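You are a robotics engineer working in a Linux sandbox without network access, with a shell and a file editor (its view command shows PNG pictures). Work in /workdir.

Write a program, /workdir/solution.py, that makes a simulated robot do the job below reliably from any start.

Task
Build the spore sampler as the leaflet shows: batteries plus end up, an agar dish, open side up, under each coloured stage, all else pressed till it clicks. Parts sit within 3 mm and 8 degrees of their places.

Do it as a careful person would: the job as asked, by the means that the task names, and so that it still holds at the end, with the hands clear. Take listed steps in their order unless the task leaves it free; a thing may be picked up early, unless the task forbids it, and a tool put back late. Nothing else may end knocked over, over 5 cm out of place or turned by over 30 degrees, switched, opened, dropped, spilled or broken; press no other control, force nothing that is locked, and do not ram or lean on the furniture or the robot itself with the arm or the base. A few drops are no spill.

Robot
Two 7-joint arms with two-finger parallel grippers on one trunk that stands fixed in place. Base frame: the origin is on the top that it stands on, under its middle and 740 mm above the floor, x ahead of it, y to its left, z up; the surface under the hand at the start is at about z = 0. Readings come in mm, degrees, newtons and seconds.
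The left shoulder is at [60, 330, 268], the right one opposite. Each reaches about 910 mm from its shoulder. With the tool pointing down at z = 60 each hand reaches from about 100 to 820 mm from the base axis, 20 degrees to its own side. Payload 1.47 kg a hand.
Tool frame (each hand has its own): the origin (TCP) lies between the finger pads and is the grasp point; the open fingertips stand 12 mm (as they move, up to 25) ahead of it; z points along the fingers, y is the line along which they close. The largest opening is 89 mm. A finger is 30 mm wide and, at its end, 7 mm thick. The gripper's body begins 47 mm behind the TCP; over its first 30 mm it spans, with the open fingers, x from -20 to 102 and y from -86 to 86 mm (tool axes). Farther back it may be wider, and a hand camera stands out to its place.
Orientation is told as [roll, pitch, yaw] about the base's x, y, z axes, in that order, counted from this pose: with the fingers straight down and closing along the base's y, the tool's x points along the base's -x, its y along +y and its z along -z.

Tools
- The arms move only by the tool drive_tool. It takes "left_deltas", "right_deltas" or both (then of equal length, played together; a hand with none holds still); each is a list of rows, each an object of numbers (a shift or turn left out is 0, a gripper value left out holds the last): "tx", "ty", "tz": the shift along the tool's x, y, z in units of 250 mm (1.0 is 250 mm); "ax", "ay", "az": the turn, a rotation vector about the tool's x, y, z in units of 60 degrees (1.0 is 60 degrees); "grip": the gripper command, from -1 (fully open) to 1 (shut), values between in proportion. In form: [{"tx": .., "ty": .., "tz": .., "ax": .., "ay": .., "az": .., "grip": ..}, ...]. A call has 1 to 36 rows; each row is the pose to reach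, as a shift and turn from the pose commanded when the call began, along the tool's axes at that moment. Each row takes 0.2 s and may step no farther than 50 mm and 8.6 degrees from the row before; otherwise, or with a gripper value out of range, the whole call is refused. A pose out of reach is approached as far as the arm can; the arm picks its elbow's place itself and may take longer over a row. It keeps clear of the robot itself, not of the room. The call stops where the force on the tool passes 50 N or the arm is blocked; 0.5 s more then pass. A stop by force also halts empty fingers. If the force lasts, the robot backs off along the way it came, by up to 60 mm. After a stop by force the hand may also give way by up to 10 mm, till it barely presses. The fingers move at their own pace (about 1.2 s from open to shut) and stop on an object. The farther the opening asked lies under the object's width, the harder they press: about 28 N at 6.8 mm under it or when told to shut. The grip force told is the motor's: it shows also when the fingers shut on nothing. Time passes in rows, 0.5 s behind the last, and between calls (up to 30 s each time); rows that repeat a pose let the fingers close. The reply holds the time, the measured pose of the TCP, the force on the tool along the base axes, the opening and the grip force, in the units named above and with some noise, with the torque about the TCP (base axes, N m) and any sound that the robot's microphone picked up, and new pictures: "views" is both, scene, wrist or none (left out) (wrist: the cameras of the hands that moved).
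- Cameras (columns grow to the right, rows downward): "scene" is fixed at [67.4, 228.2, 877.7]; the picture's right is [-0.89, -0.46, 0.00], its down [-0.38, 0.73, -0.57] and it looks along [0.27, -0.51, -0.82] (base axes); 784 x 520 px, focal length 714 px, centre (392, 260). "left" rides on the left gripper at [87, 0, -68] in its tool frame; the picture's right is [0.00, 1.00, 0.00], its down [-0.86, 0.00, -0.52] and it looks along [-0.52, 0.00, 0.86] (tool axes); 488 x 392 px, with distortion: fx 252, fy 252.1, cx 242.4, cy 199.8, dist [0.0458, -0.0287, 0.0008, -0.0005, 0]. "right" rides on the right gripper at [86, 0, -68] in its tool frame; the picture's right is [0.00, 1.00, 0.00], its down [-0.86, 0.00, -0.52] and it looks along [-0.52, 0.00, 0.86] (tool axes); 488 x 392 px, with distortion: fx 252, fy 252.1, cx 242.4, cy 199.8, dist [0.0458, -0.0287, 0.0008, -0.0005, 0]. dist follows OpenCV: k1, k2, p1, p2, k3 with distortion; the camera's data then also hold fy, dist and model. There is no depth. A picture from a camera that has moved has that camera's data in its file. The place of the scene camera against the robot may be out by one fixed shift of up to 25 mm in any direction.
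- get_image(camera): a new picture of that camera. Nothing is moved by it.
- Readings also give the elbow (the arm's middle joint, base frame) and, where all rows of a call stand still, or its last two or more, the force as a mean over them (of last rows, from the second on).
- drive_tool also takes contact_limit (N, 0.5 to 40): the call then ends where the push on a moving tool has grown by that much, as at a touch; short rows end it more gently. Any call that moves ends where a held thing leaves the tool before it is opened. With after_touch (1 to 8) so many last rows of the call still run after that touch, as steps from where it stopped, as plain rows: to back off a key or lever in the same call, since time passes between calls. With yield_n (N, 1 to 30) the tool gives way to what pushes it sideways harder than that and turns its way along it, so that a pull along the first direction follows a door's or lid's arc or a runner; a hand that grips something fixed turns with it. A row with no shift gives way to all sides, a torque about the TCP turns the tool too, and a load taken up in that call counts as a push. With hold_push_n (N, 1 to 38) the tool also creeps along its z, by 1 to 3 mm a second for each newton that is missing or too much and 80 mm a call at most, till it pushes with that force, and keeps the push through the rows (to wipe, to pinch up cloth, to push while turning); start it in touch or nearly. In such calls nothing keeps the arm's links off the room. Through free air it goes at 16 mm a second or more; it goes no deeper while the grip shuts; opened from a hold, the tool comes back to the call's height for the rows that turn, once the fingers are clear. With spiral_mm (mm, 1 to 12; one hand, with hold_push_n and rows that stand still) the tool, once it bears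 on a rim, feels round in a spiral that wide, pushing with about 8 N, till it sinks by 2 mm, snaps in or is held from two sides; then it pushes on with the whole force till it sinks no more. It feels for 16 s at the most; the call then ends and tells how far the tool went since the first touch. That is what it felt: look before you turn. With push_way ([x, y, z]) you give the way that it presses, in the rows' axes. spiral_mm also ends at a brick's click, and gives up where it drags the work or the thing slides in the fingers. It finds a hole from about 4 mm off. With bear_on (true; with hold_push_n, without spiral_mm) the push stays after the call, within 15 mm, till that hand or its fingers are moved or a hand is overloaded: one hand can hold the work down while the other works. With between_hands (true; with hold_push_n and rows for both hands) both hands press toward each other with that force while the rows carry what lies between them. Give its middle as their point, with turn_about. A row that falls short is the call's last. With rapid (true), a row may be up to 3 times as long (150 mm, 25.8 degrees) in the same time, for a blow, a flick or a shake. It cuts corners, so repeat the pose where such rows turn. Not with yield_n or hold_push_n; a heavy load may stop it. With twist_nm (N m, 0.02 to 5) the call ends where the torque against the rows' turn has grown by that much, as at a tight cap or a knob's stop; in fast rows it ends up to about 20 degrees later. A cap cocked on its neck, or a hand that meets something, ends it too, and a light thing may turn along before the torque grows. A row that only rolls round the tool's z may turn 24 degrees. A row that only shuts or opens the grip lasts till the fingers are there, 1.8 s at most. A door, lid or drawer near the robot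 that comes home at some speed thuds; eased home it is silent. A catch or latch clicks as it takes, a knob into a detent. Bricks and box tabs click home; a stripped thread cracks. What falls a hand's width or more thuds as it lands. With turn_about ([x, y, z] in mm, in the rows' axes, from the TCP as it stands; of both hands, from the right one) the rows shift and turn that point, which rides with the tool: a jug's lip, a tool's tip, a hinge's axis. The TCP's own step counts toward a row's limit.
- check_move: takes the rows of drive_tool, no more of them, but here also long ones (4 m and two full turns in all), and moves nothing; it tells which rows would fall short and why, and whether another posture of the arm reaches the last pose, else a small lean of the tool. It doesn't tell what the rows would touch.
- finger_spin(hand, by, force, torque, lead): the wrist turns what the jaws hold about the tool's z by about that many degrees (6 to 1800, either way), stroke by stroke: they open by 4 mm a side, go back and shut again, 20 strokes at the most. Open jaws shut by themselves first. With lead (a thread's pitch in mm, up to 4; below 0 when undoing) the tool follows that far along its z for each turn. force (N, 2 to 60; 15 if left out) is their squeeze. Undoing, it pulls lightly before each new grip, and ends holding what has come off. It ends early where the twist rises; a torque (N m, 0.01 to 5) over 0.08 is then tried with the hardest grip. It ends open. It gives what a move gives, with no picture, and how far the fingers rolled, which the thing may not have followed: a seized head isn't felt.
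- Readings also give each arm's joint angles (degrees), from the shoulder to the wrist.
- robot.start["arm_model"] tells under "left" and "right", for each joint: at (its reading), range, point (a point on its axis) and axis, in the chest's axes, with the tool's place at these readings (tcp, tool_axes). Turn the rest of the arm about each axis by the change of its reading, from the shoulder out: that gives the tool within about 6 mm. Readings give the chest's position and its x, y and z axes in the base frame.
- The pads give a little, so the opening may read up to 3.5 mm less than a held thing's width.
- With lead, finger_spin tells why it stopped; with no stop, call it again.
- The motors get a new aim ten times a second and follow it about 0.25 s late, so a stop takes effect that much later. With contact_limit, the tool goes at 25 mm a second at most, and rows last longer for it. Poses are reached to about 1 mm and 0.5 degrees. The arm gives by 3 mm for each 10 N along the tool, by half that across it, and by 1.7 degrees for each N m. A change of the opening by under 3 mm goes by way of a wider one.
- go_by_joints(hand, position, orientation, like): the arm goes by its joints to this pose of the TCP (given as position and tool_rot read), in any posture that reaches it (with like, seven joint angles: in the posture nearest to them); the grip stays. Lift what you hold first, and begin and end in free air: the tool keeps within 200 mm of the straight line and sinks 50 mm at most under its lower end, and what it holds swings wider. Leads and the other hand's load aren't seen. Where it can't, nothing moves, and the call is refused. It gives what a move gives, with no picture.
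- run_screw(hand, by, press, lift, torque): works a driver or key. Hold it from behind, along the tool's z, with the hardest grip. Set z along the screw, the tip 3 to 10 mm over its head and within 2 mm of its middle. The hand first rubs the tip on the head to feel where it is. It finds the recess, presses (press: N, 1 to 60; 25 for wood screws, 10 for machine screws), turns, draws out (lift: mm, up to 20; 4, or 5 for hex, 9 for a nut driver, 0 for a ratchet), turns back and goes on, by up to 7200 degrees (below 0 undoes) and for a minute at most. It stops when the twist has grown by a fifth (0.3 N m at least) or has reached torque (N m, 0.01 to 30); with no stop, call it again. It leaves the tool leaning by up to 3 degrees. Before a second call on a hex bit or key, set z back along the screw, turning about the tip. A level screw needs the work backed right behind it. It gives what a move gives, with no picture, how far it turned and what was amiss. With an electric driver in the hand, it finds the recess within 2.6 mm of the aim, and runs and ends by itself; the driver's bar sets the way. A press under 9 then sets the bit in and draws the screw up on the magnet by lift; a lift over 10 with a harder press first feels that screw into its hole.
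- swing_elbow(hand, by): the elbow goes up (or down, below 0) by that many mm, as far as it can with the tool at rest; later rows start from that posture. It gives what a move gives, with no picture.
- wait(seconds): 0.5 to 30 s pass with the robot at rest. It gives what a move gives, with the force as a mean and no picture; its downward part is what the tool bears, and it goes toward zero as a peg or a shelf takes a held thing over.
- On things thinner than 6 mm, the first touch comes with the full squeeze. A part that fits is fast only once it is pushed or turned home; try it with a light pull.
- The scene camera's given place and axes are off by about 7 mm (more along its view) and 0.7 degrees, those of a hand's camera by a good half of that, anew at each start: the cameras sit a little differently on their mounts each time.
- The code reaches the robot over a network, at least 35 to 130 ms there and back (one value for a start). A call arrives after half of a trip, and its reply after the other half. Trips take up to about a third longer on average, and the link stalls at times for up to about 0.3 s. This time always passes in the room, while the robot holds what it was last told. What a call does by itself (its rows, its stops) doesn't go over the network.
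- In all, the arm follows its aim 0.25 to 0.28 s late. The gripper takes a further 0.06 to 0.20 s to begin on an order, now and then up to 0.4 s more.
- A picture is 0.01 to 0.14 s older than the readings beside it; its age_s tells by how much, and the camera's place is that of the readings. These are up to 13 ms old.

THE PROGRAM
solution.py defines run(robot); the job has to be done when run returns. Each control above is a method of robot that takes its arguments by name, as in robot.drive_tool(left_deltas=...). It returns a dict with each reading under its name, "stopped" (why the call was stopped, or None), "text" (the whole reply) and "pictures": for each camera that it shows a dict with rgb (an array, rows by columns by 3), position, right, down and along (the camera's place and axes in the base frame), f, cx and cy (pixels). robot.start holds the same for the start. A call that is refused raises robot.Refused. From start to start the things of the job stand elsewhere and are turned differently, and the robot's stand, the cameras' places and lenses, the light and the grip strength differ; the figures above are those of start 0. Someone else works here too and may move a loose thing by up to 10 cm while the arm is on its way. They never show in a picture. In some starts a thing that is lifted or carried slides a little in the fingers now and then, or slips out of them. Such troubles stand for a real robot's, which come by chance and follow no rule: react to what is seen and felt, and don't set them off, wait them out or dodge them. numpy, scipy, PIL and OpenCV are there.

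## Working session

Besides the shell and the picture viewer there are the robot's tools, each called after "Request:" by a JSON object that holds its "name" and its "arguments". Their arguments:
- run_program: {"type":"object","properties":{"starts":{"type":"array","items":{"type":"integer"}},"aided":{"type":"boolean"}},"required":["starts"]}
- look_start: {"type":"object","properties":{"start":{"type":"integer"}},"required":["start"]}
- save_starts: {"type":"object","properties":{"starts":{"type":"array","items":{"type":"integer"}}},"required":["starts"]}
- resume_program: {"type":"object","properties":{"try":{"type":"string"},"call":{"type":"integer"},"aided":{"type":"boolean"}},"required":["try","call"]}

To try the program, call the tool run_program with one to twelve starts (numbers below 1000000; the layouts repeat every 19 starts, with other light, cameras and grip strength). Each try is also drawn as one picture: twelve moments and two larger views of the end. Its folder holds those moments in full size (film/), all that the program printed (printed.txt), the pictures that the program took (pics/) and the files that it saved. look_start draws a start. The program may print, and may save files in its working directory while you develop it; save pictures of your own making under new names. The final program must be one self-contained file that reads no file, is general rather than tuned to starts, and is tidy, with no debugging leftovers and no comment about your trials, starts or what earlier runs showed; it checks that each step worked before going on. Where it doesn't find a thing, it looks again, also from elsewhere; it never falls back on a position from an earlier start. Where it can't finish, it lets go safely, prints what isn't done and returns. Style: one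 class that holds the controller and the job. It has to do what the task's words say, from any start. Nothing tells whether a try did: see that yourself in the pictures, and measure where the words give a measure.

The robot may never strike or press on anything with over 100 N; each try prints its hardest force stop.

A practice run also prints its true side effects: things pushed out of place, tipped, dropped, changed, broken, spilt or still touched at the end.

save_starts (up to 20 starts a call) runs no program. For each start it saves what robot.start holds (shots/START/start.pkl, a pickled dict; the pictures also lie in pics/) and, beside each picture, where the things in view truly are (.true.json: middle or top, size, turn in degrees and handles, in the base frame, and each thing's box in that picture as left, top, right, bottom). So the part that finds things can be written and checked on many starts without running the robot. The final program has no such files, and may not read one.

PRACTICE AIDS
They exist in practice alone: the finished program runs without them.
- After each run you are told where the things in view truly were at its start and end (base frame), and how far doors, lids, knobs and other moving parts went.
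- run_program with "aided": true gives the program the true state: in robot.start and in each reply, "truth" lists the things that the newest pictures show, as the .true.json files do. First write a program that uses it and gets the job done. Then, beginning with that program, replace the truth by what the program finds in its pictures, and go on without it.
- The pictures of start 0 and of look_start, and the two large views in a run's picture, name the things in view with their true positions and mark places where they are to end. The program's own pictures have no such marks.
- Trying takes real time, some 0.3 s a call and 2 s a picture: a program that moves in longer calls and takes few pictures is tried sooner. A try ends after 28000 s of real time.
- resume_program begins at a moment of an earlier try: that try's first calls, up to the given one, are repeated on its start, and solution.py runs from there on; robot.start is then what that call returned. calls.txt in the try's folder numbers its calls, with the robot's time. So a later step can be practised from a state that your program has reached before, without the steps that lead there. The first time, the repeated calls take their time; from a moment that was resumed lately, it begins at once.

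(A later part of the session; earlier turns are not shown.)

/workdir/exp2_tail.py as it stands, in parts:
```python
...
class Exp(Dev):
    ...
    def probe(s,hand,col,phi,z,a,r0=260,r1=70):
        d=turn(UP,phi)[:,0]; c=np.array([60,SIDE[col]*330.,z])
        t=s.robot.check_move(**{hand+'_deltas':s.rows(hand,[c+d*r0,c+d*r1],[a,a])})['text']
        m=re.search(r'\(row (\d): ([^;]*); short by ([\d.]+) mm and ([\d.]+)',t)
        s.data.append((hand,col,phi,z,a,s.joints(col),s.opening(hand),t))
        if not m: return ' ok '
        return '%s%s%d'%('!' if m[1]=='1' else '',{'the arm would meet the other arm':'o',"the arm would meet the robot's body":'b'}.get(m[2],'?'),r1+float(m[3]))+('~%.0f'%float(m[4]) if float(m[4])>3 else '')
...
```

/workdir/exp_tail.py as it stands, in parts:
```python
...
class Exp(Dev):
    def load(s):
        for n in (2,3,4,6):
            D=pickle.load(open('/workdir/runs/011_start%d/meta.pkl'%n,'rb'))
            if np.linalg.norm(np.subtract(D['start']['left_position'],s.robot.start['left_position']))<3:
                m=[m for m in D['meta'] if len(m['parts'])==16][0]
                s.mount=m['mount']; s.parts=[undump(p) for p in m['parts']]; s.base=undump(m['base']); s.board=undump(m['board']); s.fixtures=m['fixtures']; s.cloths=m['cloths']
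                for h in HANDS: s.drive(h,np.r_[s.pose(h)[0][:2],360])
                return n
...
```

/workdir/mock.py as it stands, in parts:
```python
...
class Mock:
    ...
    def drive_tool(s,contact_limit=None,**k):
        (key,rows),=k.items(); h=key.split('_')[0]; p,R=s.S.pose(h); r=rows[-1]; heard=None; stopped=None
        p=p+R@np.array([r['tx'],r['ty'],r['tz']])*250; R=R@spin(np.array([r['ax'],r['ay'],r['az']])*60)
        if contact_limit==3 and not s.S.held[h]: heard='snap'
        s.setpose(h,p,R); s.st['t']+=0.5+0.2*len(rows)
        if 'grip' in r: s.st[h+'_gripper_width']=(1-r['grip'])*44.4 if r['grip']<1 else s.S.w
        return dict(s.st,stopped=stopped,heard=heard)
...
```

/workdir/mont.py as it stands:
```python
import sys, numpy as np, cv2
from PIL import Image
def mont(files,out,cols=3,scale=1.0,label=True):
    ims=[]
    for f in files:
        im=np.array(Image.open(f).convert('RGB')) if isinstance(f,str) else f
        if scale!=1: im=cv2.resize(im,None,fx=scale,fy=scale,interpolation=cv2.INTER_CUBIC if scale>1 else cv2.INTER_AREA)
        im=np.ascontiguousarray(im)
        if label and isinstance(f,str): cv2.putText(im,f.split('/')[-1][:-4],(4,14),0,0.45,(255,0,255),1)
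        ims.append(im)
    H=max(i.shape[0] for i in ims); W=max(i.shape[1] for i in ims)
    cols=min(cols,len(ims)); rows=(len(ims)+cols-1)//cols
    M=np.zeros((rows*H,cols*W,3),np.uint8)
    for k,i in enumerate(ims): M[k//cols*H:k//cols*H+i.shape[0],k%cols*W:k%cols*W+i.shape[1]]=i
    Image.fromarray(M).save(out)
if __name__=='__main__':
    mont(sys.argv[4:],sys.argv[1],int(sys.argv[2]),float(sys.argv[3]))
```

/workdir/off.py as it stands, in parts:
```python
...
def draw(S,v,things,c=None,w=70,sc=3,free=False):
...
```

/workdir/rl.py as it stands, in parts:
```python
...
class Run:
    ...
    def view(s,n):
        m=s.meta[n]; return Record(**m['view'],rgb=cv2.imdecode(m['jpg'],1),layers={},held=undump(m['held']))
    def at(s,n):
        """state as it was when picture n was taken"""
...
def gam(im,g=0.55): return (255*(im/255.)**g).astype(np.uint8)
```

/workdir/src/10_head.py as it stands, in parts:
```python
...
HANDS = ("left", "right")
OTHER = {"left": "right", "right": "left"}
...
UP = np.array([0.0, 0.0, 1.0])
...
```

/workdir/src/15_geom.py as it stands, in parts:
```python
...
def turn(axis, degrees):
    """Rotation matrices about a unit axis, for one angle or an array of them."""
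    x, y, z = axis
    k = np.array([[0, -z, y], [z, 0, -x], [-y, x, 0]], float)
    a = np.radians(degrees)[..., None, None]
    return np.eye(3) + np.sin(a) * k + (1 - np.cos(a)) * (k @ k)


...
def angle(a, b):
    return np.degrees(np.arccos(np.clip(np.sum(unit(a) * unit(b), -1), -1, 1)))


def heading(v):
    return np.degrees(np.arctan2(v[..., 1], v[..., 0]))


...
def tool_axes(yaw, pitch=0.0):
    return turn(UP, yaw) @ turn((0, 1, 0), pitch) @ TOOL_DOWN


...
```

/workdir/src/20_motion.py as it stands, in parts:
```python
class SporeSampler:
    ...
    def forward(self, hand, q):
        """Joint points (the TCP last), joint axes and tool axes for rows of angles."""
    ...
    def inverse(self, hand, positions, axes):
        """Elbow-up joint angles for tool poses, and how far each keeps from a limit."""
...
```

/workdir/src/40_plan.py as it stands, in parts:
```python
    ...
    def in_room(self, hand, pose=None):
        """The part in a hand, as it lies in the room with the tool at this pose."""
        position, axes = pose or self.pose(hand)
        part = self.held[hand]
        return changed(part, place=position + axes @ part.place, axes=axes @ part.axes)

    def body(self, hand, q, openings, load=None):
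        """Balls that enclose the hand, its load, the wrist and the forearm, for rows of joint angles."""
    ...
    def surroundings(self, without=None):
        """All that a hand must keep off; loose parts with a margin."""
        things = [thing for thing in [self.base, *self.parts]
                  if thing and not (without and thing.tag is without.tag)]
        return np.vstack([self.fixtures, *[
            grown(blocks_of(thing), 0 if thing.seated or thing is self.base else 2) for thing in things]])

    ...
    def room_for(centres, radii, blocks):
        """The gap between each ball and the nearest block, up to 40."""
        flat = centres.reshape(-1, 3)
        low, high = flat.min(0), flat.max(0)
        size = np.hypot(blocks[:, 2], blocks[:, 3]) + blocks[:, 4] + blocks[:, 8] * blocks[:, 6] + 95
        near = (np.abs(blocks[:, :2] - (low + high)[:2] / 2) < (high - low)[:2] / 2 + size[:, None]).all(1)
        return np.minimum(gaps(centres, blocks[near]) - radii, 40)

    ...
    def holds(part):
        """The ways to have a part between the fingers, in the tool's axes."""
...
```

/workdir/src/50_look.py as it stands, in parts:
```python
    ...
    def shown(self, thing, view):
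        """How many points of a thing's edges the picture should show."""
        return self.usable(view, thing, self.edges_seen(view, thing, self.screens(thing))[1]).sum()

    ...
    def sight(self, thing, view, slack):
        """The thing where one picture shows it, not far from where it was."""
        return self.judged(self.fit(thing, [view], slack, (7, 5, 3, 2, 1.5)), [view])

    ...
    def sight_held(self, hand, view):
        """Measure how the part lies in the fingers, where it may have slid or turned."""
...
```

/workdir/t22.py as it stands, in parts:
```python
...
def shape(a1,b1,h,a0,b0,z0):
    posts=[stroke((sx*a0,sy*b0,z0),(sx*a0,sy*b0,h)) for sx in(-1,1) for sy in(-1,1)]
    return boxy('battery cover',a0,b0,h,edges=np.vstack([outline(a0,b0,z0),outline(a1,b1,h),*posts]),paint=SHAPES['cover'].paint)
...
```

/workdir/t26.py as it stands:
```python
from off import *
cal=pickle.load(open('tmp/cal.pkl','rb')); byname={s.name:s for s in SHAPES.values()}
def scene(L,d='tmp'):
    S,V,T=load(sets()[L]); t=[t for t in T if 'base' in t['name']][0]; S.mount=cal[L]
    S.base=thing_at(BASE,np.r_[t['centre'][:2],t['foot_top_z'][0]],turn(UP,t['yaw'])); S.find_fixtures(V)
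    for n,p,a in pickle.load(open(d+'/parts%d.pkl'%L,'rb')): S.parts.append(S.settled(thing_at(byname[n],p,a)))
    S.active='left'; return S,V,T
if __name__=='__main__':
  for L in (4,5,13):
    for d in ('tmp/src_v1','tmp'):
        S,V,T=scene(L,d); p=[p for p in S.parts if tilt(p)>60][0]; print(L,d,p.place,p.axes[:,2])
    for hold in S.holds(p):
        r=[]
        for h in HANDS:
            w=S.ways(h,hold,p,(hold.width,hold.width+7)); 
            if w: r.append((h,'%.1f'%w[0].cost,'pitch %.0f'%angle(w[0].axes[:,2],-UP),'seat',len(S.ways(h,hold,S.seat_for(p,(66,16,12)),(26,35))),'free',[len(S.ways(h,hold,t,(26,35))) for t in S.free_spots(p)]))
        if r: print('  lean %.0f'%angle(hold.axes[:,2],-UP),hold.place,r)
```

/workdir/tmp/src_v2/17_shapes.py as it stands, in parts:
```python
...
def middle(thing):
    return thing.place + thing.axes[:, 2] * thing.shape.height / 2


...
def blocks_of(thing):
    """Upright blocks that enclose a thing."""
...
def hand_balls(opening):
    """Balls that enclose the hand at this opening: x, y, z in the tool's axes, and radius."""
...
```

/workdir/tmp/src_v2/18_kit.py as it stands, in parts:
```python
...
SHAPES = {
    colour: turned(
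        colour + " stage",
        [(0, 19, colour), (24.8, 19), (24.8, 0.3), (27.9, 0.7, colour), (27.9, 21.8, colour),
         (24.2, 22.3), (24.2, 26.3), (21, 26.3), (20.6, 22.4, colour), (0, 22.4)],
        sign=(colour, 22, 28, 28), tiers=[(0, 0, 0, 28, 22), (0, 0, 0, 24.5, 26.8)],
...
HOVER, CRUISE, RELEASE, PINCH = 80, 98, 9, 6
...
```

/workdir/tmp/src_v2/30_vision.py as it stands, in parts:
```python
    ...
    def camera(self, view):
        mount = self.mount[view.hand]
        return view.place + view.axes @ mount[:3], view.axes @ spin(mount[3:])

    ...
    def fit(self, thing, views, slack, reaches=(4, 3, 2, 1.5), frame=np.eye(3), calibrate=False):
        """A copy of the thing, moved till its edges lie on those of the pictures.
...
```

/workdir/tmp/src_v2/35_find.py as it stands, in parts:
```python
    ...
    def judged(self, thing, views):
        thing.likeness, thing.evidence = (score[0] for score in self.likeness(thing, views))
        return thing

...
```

```bash
cd /workdir && cat tmp/m1.txt tmp/m2.txt | cut -c1-170 | grep -v views; cat > t32.py <<'E'
from rl import *
R=Run('014_start38')
for n in (49,50,61,73):
    print(n,[(t['name'],t['centre'],t['yaw'],t['tilt'],t.get('size')) for t in R.view(n).truth or []])
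E
python3 t32.py; tail -5 runs/014_start38/printed.txt | cut -c1-300; ls runs/014_start38
```

```text
L 0 Not fitted: battery cover, agar dish, purple stage, agar dish, blue stage, agar dish, green stage, agar dish, yellow stage, agar dish, red stage, inlet cone, dust cap
72 236s plan battery cover [172.7, -387.7, 6.4] tilt 8 None cpu 2.0
72 236s plan battery cover [172.7, -387.7, 6.4] tilt 8 None cpu 1.9
76 252s plan battery cover [172.7, -387.7, 6.4] tilt 8 None cpu 2.1
76 252s plan battery cover [172.7, -387.7, 6.4] tilt 8 None cpu 1.8
80 267s plan battery cover [172.7, -387.7, 6.4] tilt 8 None cpu 1.7
80 267s plan battery cover [172.7, -387.7, 6.4] tilt 8 None cpu 1.8
84 283s plan battery cover [172.7, -387.7, 6.4] tilt 8 None cpu 1.9
84 283s plan battery cover [172.7, -387.7, 6.4] tilt 8 None cpu 2.1
88 298s plan battery cover [172.7, -387.7, 6.4] tilt 8 None cpu 2.0
88 298s plan battery cover [172.7, -387.7, 6.4] tilt 8 None cpu 2.0
92 314s plan battery cover [172.7, -387.7, 6.4] tilt 8 None cpu 1.8
92 314s plan battery cover [172.7, -387.7, 6.4] tilt 8 None cpu 2.1
96 329s plan battery cover [172.7, -387.7, 6.4] tilt 8 None cpu 1.9
96 329s plan battery cover [172.7, -387.7, 6.4] tilt 8 None cpu 2.2
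100 345s plan battery cover [172.7, -387.7, 6.4] tilt 8 None cpu 2.0
100 345s plan battery cover [172.7, -387.7, 6.4] tilt 8 None cpu 2.1
104 361s plan battery cover [172.7, -387.7, 6.4] tilt 8 None cpu 2.2
104 361s plan battery cover [172.7, -387.7, 6.4] tilt 8 None cpu 2.1
108 376s plan battery cover [172.7, -387.7, 6.4] tilt 8 None cpu 2.0
108 376s plan battery cover [172.7, -387.7, 6.4] tilt 8 None cpu 2.2
112 392s plan battery cover [172.7, -387.7, 6.4] tilt 8 None cpu 2.0
112 392s plan battery cover [172.7, -387.7, 6.4] tilt 8 None cpu 2.2
116 407s FAILED cover
t 411 calls 118 pics 81 cpu 61
L 1 Not fitted: agar dish, yellow stage, agar dish, red stage, inlet cone, dust cap, flow meter.
209 445s plan agar dish [177.8, -333.1, 5.2] tilt 20 None cpu 1.6
209 445s plan agar dish [177.8, -333.1, 5.2] tilt 20 None cpu 2.0
210 446s plan agar dish [177.8, -333.1, 5.2] tilt 20 None cpu 1.5
210 446s plan agar dish [177.8, -333.1, 5.2] tilt 20 None cpu 1.7
211 447s plan agar dish [177.8, -333.1, 5.2] tilt 20 None cpu 1.5
211 447s plan agar dish [177.8, -333.1, 5.2] tilt 20 None cpu 1.7
212 448s plan agar dish [177.8, -333.1, 5.2] tilt 20 None cpu 1.5
212 448s plan agar dish [177.8, -333.1, 5.2] tilt 20 None cpu 1.7
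213 449s plan agar dish [177.8, -333.1, 5.2] tilt 20 None cpu 1.6
213 449s plan agar dish [177.8, -333.1, 5.2] tilt 20 None cpu 1.8
214 450s plan agar dish [177.8, -333.1, 5.2] tilt 20 None cpu 1.8
214 450s plan agar dish [177.8, -333.1, 5.2] tilt 20 None cpu 2.0
215 451s plan agar dish [177.8, -333.1, 5.2] tilt 20 None cpu 1.6
215 451s plan agar dish [177.8, -333.1, 5.2] tilt 20 None cpu 1.9
216 452s plan agar dish [177.8, -333.1, 5.2] tilt 20 None cpu 1.7
216 452s plan agar dish [177.8, -333.1, 5.2] tilt 20 None cpu 2.0
217 453s plan agar dish [177.8, -333.1, 5.2] tilt 20 None cpu 1.8
217 453s plan agar dish [177.8, -333.1, 5.2] tilt 20 None cpu 1.8
218 454s plan agar dish [177.8, -333.1, 5.2] tilt 20 None cpu 1.8
218 454s plan agar dish [177.8, -333.1, 5.2] tilt 20 None cpu 1.9
219 455s plan agar dish [177.8, -333.1, 5.2] tilt 20 None cpu 1.6
219 455s plan agar dish [177.8, -333.1, 5.2] tilt 20 None cpu 2.0
220 456s FAILED dish
t 466 calls 224 pics 82 cpu 65
L 2 The spore sampler is built.
t 616 calls 354 pics 94 cpu 19
L 3 The spore sampler is built.
t 680 calls 369 pics 102 cpu 21
L 9 The spore sampler is built.
t 609 calls 351 pics 94 cpu 18
L 10 The spore sampler is built.
t 625 calls 346 pics 94 cpu 27
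L 11 The spore sampler is built.
t 730 calls 376 pics 106 cpu 24
L 12 The spore sampler is built.
t 632 calls 355 pics 93 cpu 27
L 13 The spore sampler is built.
40 177s plan battery [175.1, 51.1, 12.9] tilt 91 None cpu 1.5
40 177s plan battery [175.1, 51.1, 12.9] tilt 91 None cpu 1.8
40 177s plan battery [267.7, -200.4, 21.9] tilt 90 None cpu 1.9
63 236s plan battery [267.7, -200.4, 21.9] tilt 90 None cpu 2.0
t 777 calls 412 pics 111 cpu 44
L 14 The spore sampler is built.
t 693 calls 370 pics 99 cpu 25
L 15 The spore sampler is built.
236 443s travel False left [-40.0, 760.0, 380.0] -> [261.1, -370.8, 123.0] cpu 1.1
t 635 calls 354 pics 97 cpu 28
L 16    !! drive beyond reach right [ 391.2 -351.3  360. ] [-1.3]
The spore sampler is built.
t 654 calls 355 pics 96 cpu 28
L 17 The spore sampler is built.
t 644 calls 360 pics 91 cpu 25
L 18 The spore sampler is built.
t 637 calls 361 pics 94 cpu 22
49 [('sampler base', [415.0, -246.0, 35.0], 105.0, 0, [200.0, 100.0, 51.0]), ('agar dish', [304.0, -667.0, 8.0], -94.0, 0, [39.0, 39.0, 15.0]), ('agar dish', [277.0, -560.0, 17.0], -69.0, 0, [39.0, 39.0, 15.0]), ('agar dish', [271.0, -448.0, 17.0], 136.0, 0, [39.0, 39.0, 15.0]), ('agar dish', [134.0, -471.0, 8.0], 177.0, 0, [39.0, 39.0, 15.0]), ('agar dish', [421.0, -553.0, 17.0], 146.0, 0, [39.0, 39.0, 15.0]), ('sampler battery', [383.0, -186.0, 46.0], 99.0, 0, [26.0, 26.0, 50.0]), ('sampler battery', [414.0, -178.0, 46.0], -119.0, 0, [26.0, 26.0, 50.0]), ('purple jet stage', [207.0, -122.0, 23.0], 20.0, 0, [56.0, 56.0, 27.0]), ('blue jet stage', [563.0, 0.0, 14.0], -13.0, 0, [56.0, 56.0, 27.0]), ('green jet stage', [483.0, -85.0, 23.0], -90.0, 0, [56.0, 56.0, 27.0]), ('yellow jet stage', [378.0, 5.0, 23.0], -90.0, 0, [56.0, 56.0, 27.0]), ('red jet stage', [294.0, -77.0, 23.0],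 59.0, 0, [56.0, 56.0, 27.0]), ('inlet cone', [276.0, -213.0, 29.0], -127.0, 0, [56.0, 56.0, 40.0]), ('dust cap', [446.0, -415.0, 17.0], 3.0, 0, [27.0, 27.0, 16.0]), ('flow meter', [205.0, -41.0, 47.0], -155.0, 0, [19.0, 19.0, 75.0])]
50 [('sampler base', [415.0, -246.0, 35.0], 105.0, 0, [200.0, 100.0, 51.0]), ('agar dish', [304.0, -667.0, 8.0], -94.0, 0, [39.0, 39.0, 15.0]), ('agar dish', [277.0, -560.0, 17.0], -69.0, 0, [39.0, 39.0, 15.0]), ('agar dish', [271.0, -448.0, 17.0], 136.0, 0, [39.0, 39.0, 15.0]), ('agar dish', [134.0, -471.0, 8.0], 177.0, 0, [39.0, 39.0, 15.0]), ('agar dish', [421.0, -553.0, 17.0], 146.0, 0, [39.0, 39.0, 15.0]), ('sampler battery', [383.0, -186.0, 46.0], 99.0, 0, [26.0, 26.0, 50.0]), ('sampler battery', [414.0, -178.0, 46.0], -119.0, 0, [26.0, 26.0, 50.0]), ('purple jet stage', [207.0, -122.0, 23.0], 20.0, 0, [56.0, 56.0, 27.0]), ('blue jet stage', [563.0, 0.0, 14.0], -13.0, 0, [56.0, 56.0, 27.0]), ('green jet stage', [483.0, -85.0, 23.0], -90.0, 0, [56.0, 56.0, 27.0]), ('yellow jet stage', [378.0, 5.0, 23.0], -90.0, 0, [56.0, 56.0, 27.0]), ('red jet stage', [294.0, -77.0, 23.0], 59.0, 0, [56.0, 56.0, 27.0]), ('inlet cone', [276.0, -213.0, 29.0], -127.0, 0, [56.0, 56.0, 40.0]), ('dust cap', [446.0, -415.0, 17.0], 3.0, 0, [27.0, 27.0, 16.0]), ('flow meter', [205.0, -41.0, 47.0], -155.0, 0, [19.0, 19.0, 75.0])]
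61 [('sampler base', [415.0, -246.0, 35.0], 105.0, 0, [200.0, 100.0, 51.0]), ('agar dish', [304.0, -667.0, 8.0], -94.0, 0, [39.0, 39.0, 15.0]), ('agar dish', [277.0, -560.0, 17.0], -69.0, 0, [39.0, 39.0, 15.0]), ('agar dish', [271.0, -448.0, 17.0], 136.0, 0, [39.0, 39.0, 15.0]), ('agar dish', [134.0, -471.0, 8.0], 177.0, 0, [39.0, 39.0, 15.0]), ('agar dish', [421.0, -553.0, 17.0], 146.0, 0, [39.0, 39.0, 15.0]), ('sampler battery', [383.0, -186.0, 46.0], 99.0, 0, [26.0, 26.0, 50.0]), ('sampler battery', [414.0, -178.0, 46.0], -119.0, 0, [26.0, 26.0, 50.0]), ('purple jet stage', [207.0, -122.0, 23.0], 20.0, 0, [56.0, 56.0, 27.0]), ('blue jet stage', [563.0, 0.0, 14.0], -13.0, 0, [56.0, 56.0, 27.0]), ('green jet stage', [483.0, -85.0, 23.0], -90.0, 0, [56.0, 56.0, 27.0]), ('yellow jet stage', [378.0, 5.0, 23.0], -90.0, 0, [56.0, 56.0, 27.0]), ('red jet stage', [294.0, -77.0, 23.0], 59.0, 0, [56.0, 56.0, 27.0]), ('inlet cone', [276.0, -213.0, 29.0], -127.0, 0, [56.0, 56.0, 40.0]), ('dust cap', [446.0, -415.0, 17.0], 3.0, 0, [27.0, 27.0, 16.0]), ('flow meter', [205.0, -41.0, 47.0], -155.0, 0, [19.0, 19.0, 75.0])]
73 [('sampler base', [415.0, -246.0, 35.0], 105.0, 0, [200.0, 100.0, 51.0]), ('agar dish', [304.0, -667.0, 8.0], -94.0, 0, [39.0, 39.0, 15.0]), ('agar dish', [277.0, -560.0, 17.0], -69.0, 0, [39.0, 39.0, 15.0]), ('agar dish', [271.0, -448.0, 17.0], 136.0, 0, [39.0, 39.0, 15.0]), ('agar dish', [134.0, -471.0, 8.0], 177.0, 0, [39.0, 39.0, 15.0]), ('agar dish', [421.0, -553.0, 17.0], 146.0, 0, [39.0, 39.0, 15.0]), ('sampler battery', [383.0, -186.0, 46.0], 99.0, 0, [26.0, 26.0, 50.0]), ('sampler battery', [414.0, -178.0, 46.0], -119.0, 0, [26.0, 26.0, 50.0]), ('purple jet stage', [207.0, -122.0, 23.0], 20.0, 0, [56.0, 56.0, 27.0]), ('blue jet stage', [563.0, 0.0, 14.0],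 -13.0, 0, [56.0, 56.0, 27.0]), ('green jet stage', [483.0, -85.0, 23.0], -90.0, 0, [56.0, 56.0, 27.0]), ('yellow jet stage', [378.0, 5.0, 23.0], -90.0, 0, [56.0, 56.0, 27.0]), ('red jet stage', [294.0, -77.0, 23.0], 59.0, 0, [56.0, 56.0, 27.0]), ('inlet cone', [276.0, -213.0, 29.0], -127.0, 0, [56.0, 56.0, 40.0]), ('dust cap', [446.0, -415.0, 17.0], 3.0, 0, [27.0, 27.0, 16.0]), ('flow meter', [205.0, -41.0, 47.0], -155.0, 0, [19.0, 19.0, 75.0])]
135 255s seek [169.8, -387.2, 16.8] {'cover': 1}
145 271s   found [41, 44] battery cover [172.0, -387.7, 6.5] tilt 7.3 like 0.67 match 0.71  cpu 2
159 296s   held v47 battery cover [397.3, -178.1, 133.3] tilt 6.5 like 0.65 match 0.66  change [3.8, 0.4, -0.8] 6.6 deg
173 312s   lower battery cover Fals
t 1059 calls 815 pics 137 cpu 128
calls.txt
film
film.png
log.txt
meta.pkl
pics
printed.txt
solution.py
```

```bash
cd /workdir && grep -ho '"name": "[^"]*"' shots/*/pics/*scene.true.json | sort | uniq -c; cat > t32.py <<'E'
from rl import *
for st in (38,39,40,41,43,45,46,47,48,49):
    R=Run('014_start%d'%st); out=[]
    for n,m in enumerate(R.meta):
        c=[p for p in m['parts'] if p['shape']=='battery cover' and p['seated']]
        if not c: continue
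        S,v=R.at(n); c=[p for p in S.parts if p.shape is SHAPES['cover']][0]
        if S.shown(c,v)<50 or S.shown(S.base,v)<60 or np.linalg.norm(S.camera(v)[0]-c.place)>260: continue
        b=S.sight(S.base,v,[3,3,0.3,0,0,2]); f=S.judged(S.fit(c,[v],[2,2,0.05,0.1,0.1,2]),[v])
        if f.match>0.6 and b.match>0.7: out.append(np.r_[((f.place-b.place)@b.axes)[:2],(heading(f.axes[:,0])-heading(b.axes[:,0])+90)%180-90])
        if len(out)>5: break
    print(st,len(out),np.round(np.mean(out,0),2),np.round(np.std(out,0),2))
E
python3 t32.py 2>&1 | grep -v Warn
```

```text
     94 "name": "agar dish"
      1 "name": "battery cover"
     19 "name": "blue jet stage"
     19 "name": "dust cap"
     19 "name": "flow meter"
     19 "name": "green jet stage"
     19 "name": "inlet cone"
     19 "name": "purple jet stage"
     19 "name": "red jet stage"
     19 "name": "sampler base"
     38 "name": "sampler battery"
     19 "name": "yellow jet stage"
38 6 [66.15  0.06  0.1 ] [0.26 0.37 0.06]
39 6 [66.1  -0.42 -0.05] [0.2  0.4  0.09]
40 6 [65.91  0.38 -0.57] [0.29 0.06 0.07]
41 6 [66.01  0.43 -0.38] [0.14 0.13 0.1 ]
43 6 [65.95 -0.16  0.03] [0.3  0.66 0.07]
45 6 [66.11 -0.51  0.13] [0.22 0.13 0.08]
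46 6 [66.3  -0.44  0.42] [0.27 0.16 0.21]
47 6 [66.6  -0.55  0.17] [0.45 0.07 0.18]
48 6 [65.97 -0.51  0.45] [0.14 0.12 0.04]
49 6 [66.23 -0.26  0.09] [0.4  0.47 0.08]
```

```bash
cd /workdir && sed -n 28,50p off.py; cat > t33.py <<'E'
from rl import *
ims=[]
for st,n in ((38,61),(38,73),(47,47),(40,41)):
    R=Run('014_start%d'%st); S,v=R.at(n); h=v.hand; S.sight_held(h,v); c=S.in_room(h)
    v.rgb=gam(v.rgb); im=draw(S,v,[c,S.base],w=0,sc=2); ims.append(im[200:784,100:876])
cv2.imwrite('tmp/a.png',np.vstack([np.hstack(ims[:2]),np.hstack(ims[2:])])[...,::-1])
E
python3 t33.py
```

```text
    im=v.rgb.copy()
    if free: im=(im*(0.5+0.5*S.layer(v,'free')[...,None])).astype(np.uint8)
    if c is None and w: c=S.project(v,middle(things[0]))[0]
    if w:
        o=np.rint(c-w).astype(int); im=cv2.warpAffine(im,np.array([[1,0,-o[0]],[0,1,-o[1]]],float),(2*w,2*w))
    else: o=np.zeros(2)
    im=cv2.resize(im,None,fx=sc,fy=sc,interpolation=cv2.INTER_CUBIC)
    for t in things:
        for a in (S.edges_seen(v,t,S.screens(t))[1]-o+0.5)*sc-0.5:
            if abs(a).max()<5000: cv2.circle(im,(int(round(a[0])),int(round(a[1]))),1 if sc>1.5 else 0,(255,0,255),-1)
    return im
```

View /workdir/tmp/a.png

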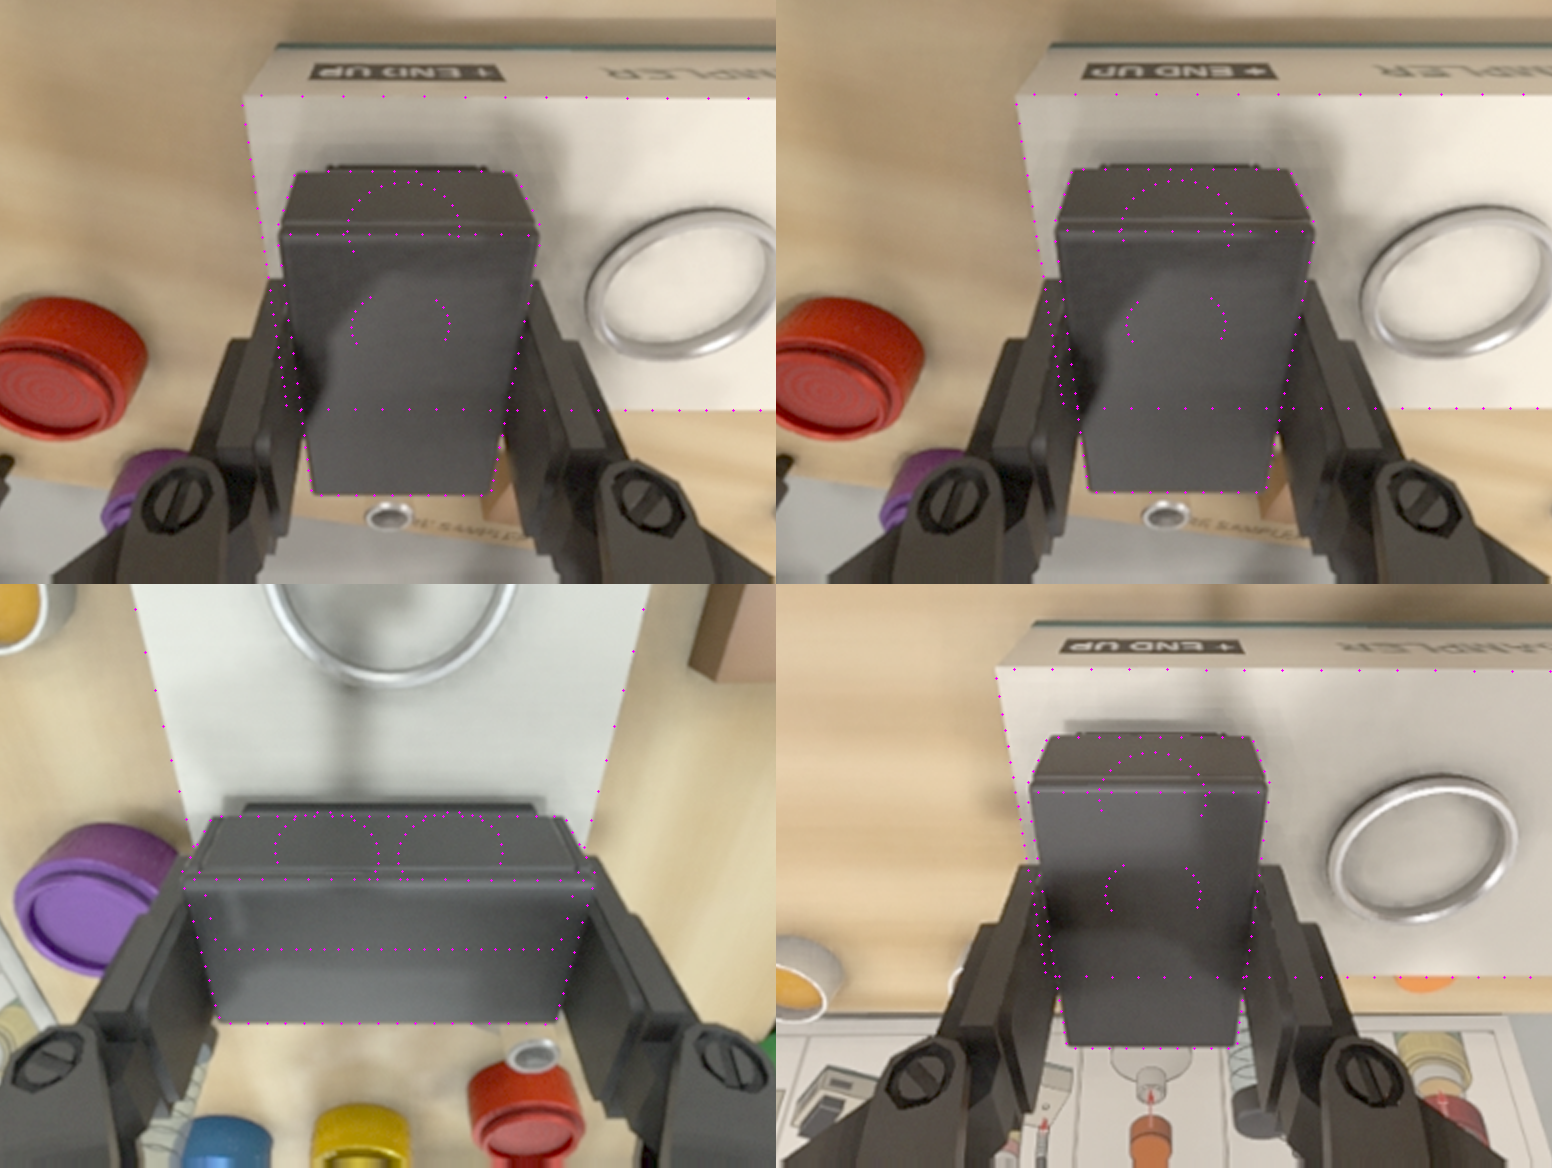

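```bash
cd /workdir && cat tmp/m1.txt | cut -c1-150 | grep -v views | sed -n '/^L 4/,$p' | awk '!s[$3 $4 $5 $6 $7]++' | head -30; grep -h "lower.*False" runs/014_*/log.txt | awk '{print $4,$5}' | sort | uniq -c; grep -h "lower.*True" runs/014_*/log.txt | awk '{print $4,$5}' | sort | uniq -c;  grep -H "lower.*False" runs/014_*/log.txt | grep -v cover | sed 's/, / /g' | cut -c10-150; sed -n 160,166p runs/014_start38/calls.txt | cut -c1-150
cat > solution.py <<'E'
import numpy as np
def run(robot):
    st=robot.start; h='right'
    def mv(x=0,y=0,z=0,n=1,**k):
        return robot.drive_tool(right_deltas=[dict(tx=x/250*(i+1)/n,ty=y/250*(i+1)/n,tz=z/250*(i+1)/n) for i in range(n)],**k)
    def show(tag,r): print(tag,'t %.1f'%r['t'],r['right_position'],r['right_wrist_force'],r['right_gripper_width'],r.get('heard'),'|',r['stopped'], '|', r['text'][:0])
    p0=np.array(st['right_position']); print(p0,st['right_tool_rot'])
    from scipy.spatial.transform import Rotation
    A=Rotation.from_euler('xyz',st['right_tool_rot'],degrees=True).as_matrix()@np.diag([-1,1,-1.]); r=st
    for i,(dx,dy) in enumerate([(0,0),(1.5,0),(0,1.5),(-1.5,-1),(2,-2)]):
        d=(p0+(dx,dy,0)-r['right_position'])@A; r=mv(*d); 
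        r=mv(z=7,n=5,contact_limit=3); show('touch',r)
        r=robot.drive_tool(right_deltas=[{}]*2,hold_push_n=6,spiral_mm=3); show('spiral',r)
        if i==0: print(r['text'][:900])
        r=mv(n=2); show('rest',r)
        r=mv(z=-(p0[2]-r['right_position'][2]),n=4); show('up',r)
E
```

```text
     15 battery cover
     45 agar dish
     25 battery True
     13 battery cover
     10 blue stage
      4 dust cap
      4 flow meter
     10 green stage
      5 inlet cone
     10 purple stage
      5 red stage
      9 yellow stage
160 300.2 s drive_tool
161 301.0 s drive_tool
162 301.0 s get_image
163 302.0 s drive_tool
164 302.8 s drive_tool
165 303.5 s drive_tool
166 304.7 s drive_tool
```

Request:
{"name": "resume_program", "arguments": {"try": "014_start38", "call": 163}}

```text
start 38: the program ran to its end; ended at 385 s after 25 calls; force stops 0; side effects: none; picture: runs/016_start38/film.png
truly, at the start (base frame, mm): sampler base middle [415.0, -246.0, 35.0], turned 105.0 degrees; agar dish middle [304.0, -667.0, 8.0], turned -94.0 degrees; agar dish middle [277.0, -560.0, 17.0], turned -68.0 degrees; agar dish middle [271.0, -448.0, 17.0], turned 136.0 degrees; agar dish middle [134.0, -471.0, 8.0], turned 177.0 degrees; agar dish middle [421.0, -553.0, 17.0], turned 146.0 degrees; sampler battery middle [422.0, -484.0, 34.0], turned 113.0 degrees; sampler battery middle [201.0, -633.0, 25.0], turned 164.0 degrees; purple jet stage middle [207.0, -122.0, 23.0], turned 20.0 degrees; blue jet stage middle [563.0, 0.0, 14.0], turned -13.0 degrees; green jet stage middle [483.0, -85.0, 23.0], turned -90.0 degrees; yellow jet stage middle [378.0, 5.0, 23.0], turned -90.0 degrees; red jet stage middle [294.0, -77.0, 23.0], turned 59.0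 degrees; inlet cone middle [276.0, -213.0, 29.0], turned -127.0 degrees; dust cap middle [446.0, -415.0, 17.0], turned 3.0 degrees; flow meter middle [205.0, -41.0, 47.0], turned -154.0 degrees
truly, at the end (base frame, mm): sampler base middle [415.0, -246.0, 35.0], turned 105.0 degrees; agar dish middle [304.0, -667.0, 8.0], turned -94.0 degrees; agar dish middle [277.0, -560.0, 17.0], turned -69.0 degrees; agar dish middle [271.0, -448.0, 17.0], turned 136.0 degrees; agar dish middle [134.0, -471.0, 8.0], turned 177.0 degrees; agar dish middle [421.0, -553.0, 17.0], turned 146.0 degrees; sampler battery middle [382.0, -187.0, 46.0], turned 92.0 degrees; sampler battery middle [413.0, -178.0, 46.0], turned -105.0 degrees; blue jet stage middle [563.0, 0.0, 14.0], turned -13.0 degrees; green jet stage middle [483.0, -85.0, 23.0], turned -90.0 degrees; yellow jet stage middle [378.0, 5.0, 23.0], turned -90.0 degrees; inlet cone middle [276.0, -213.0, 29.0], turned -127.0 degrees; dust cap middle [446.0, -415.0, 17.0], turned 3.0 degrees; battery cover middle [185.0, -382.0, 20.0], turned 104.0 degrees; spore sampler parts board middle [358.0, -280.0, 13.0], turned -90.0 degrees; spore sampler leaflet middle [629.0, -280.0, 133.0], turned -90.0 degrees
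joints allow a turn about the tool's z of: [210.0, -130.0]
the right tool went since the first touch: [4.0, -19.1, -9.5]
chest position: [0.1, 0.1, 268.1]
chest axes: [[1.0, 0.0, 0.0], [0.0, 1.0, 0.0], [0.0, 0.0, 1.0]]
stopped in 
rest t 318.7 [400.4, -194.8, 88.0] [0.1, 0.3, 0.2] 0.2 None | None | 
up t 320.1 [398.8, -189.6, 95.5] [0.7, -0.8, -0.4] 0.2 None | None | 
touch t 321.8 [397.4, -175.1, 97.3] [-0.3, -0.8, 0.0] 0.2 None | stopped in row 2 (right hand): the force on the tool changed by as much as was asked; the commanded pose now lies on the row's line, as far along as the tool got | 
spiral t 329.4 [398.0, -184.6, 97.2] [0.2, -0.5, 1.4] 0.2 None | stopped in row 2 (right hand): it sank and bears again, or is held from two sides; the commanded pose is now the measured one | 
rest t 330.3 [398.0, -184.3, 97.3] [-0.6, -0.4, 1.3] 0.2 None | None | 
up t 331.7 [397.8, -184.4, 98.3] [-0.2, 0.2, 0.6] 0.2 None | None | 
touch t 333.6 [396.2, -173.2, 96.2] [-0.1, -0.1, 0.6] 0.2 None | stopped in row 3 (right hand): the force on the tool changed by as much as was asked; the commanded pose now lies on the row's line, as far along as the tool got | 
spiral t 350.8 [395.6, -175.3, 96.3] [2.3, 2.1, 6.9] 0.2 None | None | 
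rest t 351.7 [395.7, -175.4, 96.2] [2.1, 2.5, 7.8] 0.2 None | None | 
up t 353.1 [395.7, -175.3, 96.2] [2.9, 0.3, 5.1] 0.2 None | None | 
touch t 355.0 [395.1, -176.1, 97.6] [2.5, 1.8, 0.5] 0.2 None | stopped in row 3 (right hand): the force on the tool changed by as much as was asked; the commanded pose now lies on the row's line, as far along as the tool got | 
spiral t 364.4 [393.5, -184.2, 97.4] [0.0, -1.0, 1.5] 0.2 None | stopped in row 2 (right hand): it sank and bears again, or is held from two sides; the commanded pose is now the measured one | 
rest t 365.4 [393.6, -184.0, 97.5] [-0.4, -0.5, 0.8] 0.2 None | None | 
up t 366.7 [393.6, -184.0, 97.5] [0.3, -0.6, 1.3] 0.2 None | None | 
touch t 368.5 [398.3, -177.6, 97.5] [-0.3, 0.4, 0.3] 0.2 None | stopped in row 2 (right hand): the force on the tool changed by as much as was asked; the commanded pose now lies on the row's line, as far along as the tool got | 
spiral t 382.2 [403.2, -197.8, 88.6] [-0.7, 0.4, 0.3] 0.2 None | stopped in row 2 (right hand): it sank and bears again, or is held from two sides; the commanded pose is now the measured one | 
rest t 383.2 [403.0, -197.7, 88.6] [0.6, 0.0, 1.0] 0.2 None | None | 
up t 384.5 [401.0, -192.7, 95.8] [1.0, 0.6, 0.4] 0.2 None | None |
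```

```bash
cd /workdir && cat tmp/m1.txt | cut -c1-150 | grep -v views | sed -n '/^L 4/,$p' | awk '!s[$3 $4 $5 $6 $7]++' | head -30; cat > t34.py <<'E'
from t26 import *
def why(S,hand,hold,target,openings):
    turns = np.arange(0, 360, 15 if target.shape.radius else 180)
    axes = target.axes @ turn(UP, turns) @ hold.axes.T
    positions = target.place - axes @ hold.place
    balls = np.vstack([hand_balls(opening) for opening in openings])
    centres, radii = positions[:, None] + balls[:, :3] @ axes.transpose(0, 2, 1), balls[:, 3]
    room = (S.room_for(centres, radii, S.surroundings(target)) - 3 * (radii > 10)).min(1)
    floor = np.minimum(S.room_for(centres, radii, blocks_of(S.board)), centres[..., 2] - radii).min(1)
    q, limits = S.inverse(hand, np.vstack([positions, positions + HOVER * UP]), np.vstack([axes, axes]))
    centres, radii = S.body(hand, q, openings[-1:])
    arm=S.room_for(centres, radii, S.parked[OTHER[hand]]).min(1).reshape(2,-1); limits=limits.reshape(2,-1)
    m=np.array([room-0.5,floor-1,arm[0],arm[1],limits[0]-4,limits[1]-4]); i=m.min(0).argmax()
    return m[:,i].min(),m[:,i].round(),heading(axes[i][:,0]).round(),angle(axes[i][:,2],-UP).round()
if __name__=='__main__':
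  for L,xy in ((0,(172,-388)),(1,(178,-333)),(4,(189,-322))):
    S,V,T=scene(L); p=min(S.parts,key=lambda p:np.linalg.norm(middle(p)[:2]-xy)); print(L,p.shape.name,p.place,p.axes[:,2],p.axes[:,0])
    out=[(why(S,h,hold,p,(hold.width,hold.width+7)),h,hold.width,round(hold.cost,1),angle(hold.axes[:,2],-UP).round()) for hold in S.holds(p) for h in HANDS]
    for o in sorted(out,key=lambda o:-o[0][0])[:7]: print('  ',o[0][1:],o[1:])
E
python3 t34.py | sed 's/np.float64//g; s/array//'
```

```text
L 4 Not fitted: battery, battery cover, agar dish, purple stage, agar dish, blue stage, agar dish, green stage, agar dish, yellow stage, agar dish, re
51 187s plan battery [190.0, -297.5, 11.8] tilt 89 None cpu 2.0
62 198s FAILED battery
t 209 calls 66 pics 42 cpu 659
L 5 The spore sampler is built.
50 184s plan battery [546.8, -298.4, 12.1] tilt 90 None cpu 1.7
50 184s plan battery [477.5, -300.4, 21.9] tilt 90 None cpu 2.1
t 773 calls 413 pics 115 cpu 41
t 668 calls 363 pics 98 cpu 25
t 652 calls 362 pics 94 cpu 23
t 628 calls 355 pics 93 cpu 29
0 battery cover [ 172.71 -387.73    6.36] [-0.14 -0.01  0.99] [-0.72  0.68 -0.1 ]
   (([14.,  6., -2., 32.,  1.,  6.]), (-40.0), (25.0)) ('right', 77, 7.0, (30.0))
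   (([16.,  3.,  1.,  5., -2.,  5.]), (-138.0), (39.0)) ('right', 43, 4.5, (45.0))
   (([22.,  4.,  8., 11., -3.,  6.]), (-138.0), (39.0)) ('right', 43, (6.2), (45.0))
   (([ 5.,  5., 36., 36., -4., -6.]), (145.0), (54.0)) ('right', 77, 10.0, (60.0))
   (([12.,  6., 17., 17., -4., -6.]), (142.0), (39.0)) ('right', 77, (10.2), (45.0))
   (([13.,  5., 10., 10., -4., -6.]), (142.0), (39.0)) ('right', 77, 8.5, (45.0))
   (([-9.,  4.,  8., 11.,  3.,  6.]), (42.0), (39.0)) ('right', 43, (6.2), (45.0))
1 agar dish [ 177.84 -333.07    5.24] [-0.33 -0.01  0.94] [-0.94 -0.03 -0.34]
   (([ 0., -1., 12.,  8., 39., 42.]), (21.0), (44.0)) ('left', 39, (11.0), (60.0))
   (([ 0., -1., 12., 12., 13., 15.]), (21.0), (44.0)) ('right', 39, (11.0), (60.0))
   (([ 5., -1.,  7.,  7.,  6.,  0.]), (-146.0), (61.0)) ('right', 39, (12.3), (70.0))
   (([ 1.,  1.,  1.,  1.,  2., -3.]), (-149.0), (47.0)) ('right', 39, (11.0), (60.0))
   (([ 1.,  1., -5.,  8.,  0.,  5.]), (-34.0), (34.0)) ('right', 39, 8.5, (45.0))
   (([-0., -6., 27., 22., 23., 30.]), (-177.0), (69.0)) ('left', 39, (13.4), (88.0))
   (([-0., -6., 27., 27., -5., -6.]), (-177.0), (69.0)) ('right', 39, (13.4), (88.0))
4 battery [ 189.98 -297.53   11.82] [-0.01 -1.    0.01] [-0.   -0.01 -1.  ]
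   (([23., -2., 11., 11.,  9., 10.]), (75.0), (46.0)) ('right', 26, 8.5, (45.0))
   (([23., -2., 11., 11.,  9., 10.]), (-105.0), (46.0)) ('right', 26, 8.5, (45.0))
   (([ 9., -1., -2., -2.,  3.,  4.]), (-91.0), (44.0)) ('right', 26, 8.5, (45.0))
   (([ 9.,  0., -2., -2.,  3.,  4.]), (89.0), (44.0)) ('right', 26, 8.5, (45.0))
   (([21., -3.,  2.,  9.,  2.,  5.]), (81.0), (32.0)) ('right', 26, 10.0, (60.0))
   (([21., -3.,  2.,  9.,  2.,  5.]), (-99.0), (32.0)) ('right', 26, 10.0, (60.0))
   (([36., -4., 29., 29.,  8., 12.]), (-92.0), (30.0)) ('right', 26, 12.8, (88.0))
```

```bash
cd /workdir && cat > t35.py <<'E'
from t26 import *
S,V,T=scene(0); print(S.arms['right'].limits.tolist())
rows=[r for r in pickle.load(open('tmp/probe.pkl','rb')) if r[0]==r[1]=='right']
for r in rows: print(r[3],r[6],r[7][:28],r[8],r[9].round(),round(r[10]))
for x,z,pitch in ((180,20,0),(180,20,20),(180,20,30),(180,20,45),(180,20,60),(160,20,45),(160,20,60)):
    a=tool_axes(180,-pitch); q,l=S.inverse('right',(x,-330,z),a); P=S.forward('right',q)[0][0]; print(x,z,pitch,a[:,2],q.round(),l.round(),P[3].round(),P[5].round(),P[6].round())
E
python3 t35.py; grep -h "joint angles\|joint_angles" runs/014_start38/calls.txt | head -2
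```

```text
[[-175.0, 175.0], [-116.0, 118.0], [-175.0, 175.0], [-3.0, 181.0], [-175.0, 175.0], [-95.0, 178.0], [-175.0, 175.0]]
120 87.9 joint 2, 4 at its end (1 is  [ 187. -330.  120.] [  0. -93.   0. 186.   0.  87.   0.] -5
200 87.9 the arm would meet the robot [ 185. -330.  200.] [  0. -85.   0. 171.   0.  94.   0.] 10
280 87.9 the arm would meet the robot [ 142. -330.  280.] [  0. -87.   0. 157.   0. 110.   0.] 24
120 87.9 joint 2, 4 at its end (1 is  [ 184. -330.  120.] [  0. -95.   0. 186.   0.  89. -45.] -5
200 87.9 the arm would meet the robot [ 190. -330.  200.] [  0. -83.   0. 171.   0.  92. -45.] 10
280 87.9 the arm would meet the robot [ 173. -330.  280.] [  0. -80.   0. 156.   0. 103. -45.] 25
120 87.9 the arm would meet the robot [ 222. -330.  120.] [  0. -72.   0. 182.   0.  71. -90.] -1
200 87.9 the arm would meet the robot [ 217. -330.  200.] [  0. -74.   0. 169.   0.  85. -90.] 12
280 87.9 the arm would meet the robot [ 190. -330.  280.] [  0. -75.   0. 156.   0. 100. -90.] 25
120 30.2 joint 2, 4 at its end (1 is  [ 187. -330.  120.] [  0. -93.   0. 186.   0.  87.   0.] -5
200 30.2 the arm would meet the robot [ 185. -330.  200.] [  0. -85.   0. 171.   0.  94.   0.] 10
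280 30.2 the arm would meet the robot [ 149. -330.  280.] [  0. -85.   0. 157.   0. 108.   0.] 24
120 30.2 joint 2, 4 at its end (1 is  [ 184. -330.  120.] [  0. -95.   0. 186.   0.  89. -45.] -5
200 30.2 the arm would meet the robot [ 181. -330.  200.] [  0. -86.   0. 171.   0.  95. -45.] 10
280 30.2 the arm would meet the robot [ 157. -330.  280.] [  0. -83.   0. 157.   0. 107. -45.] 24
120 30.2 the arm would meet the robot [ 202. -330.  120.] [  0. -83.   0. 184.   0.  79. -90.] -3
200 30.2 the arm would meet the robot [ 193. -330.  200.] [  0. -82.   0. 171.   0.  92. -90.] 10
280 30.2 the arm would meet the robot [ 163. -330.  280.] [  0. -82.   0. 157.   0. 105. -90.] 24
180 20 0 [ 0.  0. -1.] [[   0. -100.    0.  203.   -0.   79.    0.]] [-99.] [-238. -330.  266.] [ 113. -330.  269.] [ 187. -330.  170.]
180 20 20 [-0.34  0.   -0.94] [[  0. -27.   0. 181.   0.  46.   0.]] [-0.] [ -25. -330.  553.] [ 193. -330.  278.] [ 231. -330.  161.]
180 20 30 [-0.5   0.   -0.87] [[  0. -13.   0. 173.   0.  51.   0.]] [8.] [  45. -330.  565.] [ 238. -330.  272.] [ 255. -330.  150.]
180 20 45 [-0.71  0.   -0.71] [[  0.   4.   0. 160.   0.  61.   0.]] [21.] [ 133. -330.  557.] [ 301. -330.  248.] [ 286. -330.  126.]
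180 20 60 [-0.87  0.   -0.5 ] [[  0.  19.   0. 148.   0.  72.   0.]] [33.] [ 207. -330.  527.] [ 356. -330.  209.] [ 310. -330.   95.]
160 20 45 [-0.71  0.   -0.71] [[  0.   1.   0. 164.   0.  60.   0.]] [17.] [ 119. -330.  560.] [ 281. -330.  248.] [ 266. -330.  126.]
160 20 60 [-0.87  0.   -0.5 ] [[  0.  17.   0. 152.   0.  70.   0.]] [29.] [ 197. -330.  532.] [ 336. -330.  209.] [ 290. -330.   95.]
```

```bash
cd /workdir && grep -h "plan\|grip " runs/014_start39/log.txt | grep -A1 "dish \[17" | cut -c1-150; for s in 41 43 44 46 47 48 49; do grep -h "plan\|grip " runs/014_start$s/log.txt | grep -B1 "grip True" | grep -A1 -E "plan [a-z ]*\[(1[0-9][0-9]|2[0-3][0-9])\.[0-9], -?(1[7-9][0-9]|[234][0-9][0-9])" | sed 's/, / /g' | cut -c1-130; done
```

```text
385 544s plan agar dish [174.5, -332.0, 3.5] tilt 12 left cost 13.2 lean 15 w 39 open 51 seat True cpu 3.2
388 558s plan agar dish [174.5, -332.0, 3.5] tilt 12 left cost 15.7 lean 30 w 39 open 51 seat True cpu 3.9
390 563s plan agar dish [174.5, -332.0, 3.5] tilt 12 left cost 16.4 lean 30 w 39 open 51 seat True cpu 3.7
392 567s plan agar dish [174.5, -332.0, 3.5] tilt 12 None cpu 3.8
392 567s plan agar dish [174.5, -332.0, 3.5] tilt 12 left cost 17.2 lean 30 w 39 open 51 seat False cpu 3.6
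393 576s plan agar dish [174.5, -332.0, 3.5] tilt 12 None cpu 3.9
393 576s plan agar dish [174.5, -332.0, 3.5] tilt 12 left cost 18.3 lean 45 w 39 open 51 seat False cpu 4.0
395 585s plan agar dish [174.5, -332.0, 3.5] tilt 12 None cpu 3.4
395 585s plan agar dish [174.5, -332.0, 3.5] tilt 12 right cost 25.8 lean 45 w 39 open 51 seat False cpu 3.5
409 614s plan agar dish [174.5, -332.3, 2.3] tilt 12 None cpu 4.0
409 614s plan agar dish [174.5, -332.3, 2.3] tilt 12 right cost 24.0 lean 45 w 39 open 51 seat False cpu 3.9
420 632s   grip True w 39.7 at [180.5, -334.7, 32.7]
390 553s plan yellow stage [176.5 186.5 7.0] tilt 19 right cost 5.8 lean 0 w 56 open 68 seat True cpu 1.2
400 567s   grip True w 56.2 at [168.0 186.2 31.4]
--
440 626s plan agar dish [164.2 -244.6 0.0] tilt 0 left cost 15.1 lean 30 w 39 open 51 seat True cpu 2.7
450 640s   grip True w 38.4 at [167.0 -245.7 35.3]
88 187s plan battery [111.3 -451.9 0.0] tilt 0 right cost 18.5 lean 30 w 26 open 38 seat True cpu 5.3
97 202s   grip True w 25.3 at [113.5 -455.2 68.3]
--
350 550s plan agar dish [202.6 -335.3 9.0] tilt 0 right cost 19.6 lean 30 w 39 open 51 seat True cpu 3.9
362 572s   grip True w 37.9 at [205.8 -337.9 44.0]
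125 231s plan battery cover [237.1 -178.9 9.0] tilt 0 left cost 10.1 lean 0 w 77 open 89 seat True cpu 1.9
135 251s   grip True w 76.9 at [236.7 -178.2 29.1]
--
405 588s plan agar dish [234.8 -232.1 9.0] tilt 0 left cost 6.4 lean 0 w 39 open 51 seat True cpu 0.6
415 598s   grip True w 38.6 at [237.0 -232.6 40.6]
274 412s plan agar dish [224.7 -376.4 9.0] tilt 0 left cost 11.6 lean 15 w 39 open 51 seat True cpu 2.4
284 428s   grip True w 38.9 at [224.8 -376.1 43.0]
--
396 558s plan agar dish [106.2 -459.5 0.0] tilt 0 right cost 17.1 lean 30 w 39 open 51 seat True cpu 3.8
405 572s   grip True w 38.3 at [107.5 -463.3 33.8]
140 249s plan battery cover [191.9 -470.1 0.0] tilt 0 right cost 12.7 lean 15 w 43 open 55 seat True cpu 3.2
149 266s   grip True w 42.7 at [191.0 -470.8 31.7]
--
344 497s plan agar dish [194.7 -208.5 9.0] tilt 0 left cost 8.5 lean 0 w 39 open 51 seat True cpu 1.0
357 518s   grip True w 38.8 at [193.5 -208.4 39.1]
```

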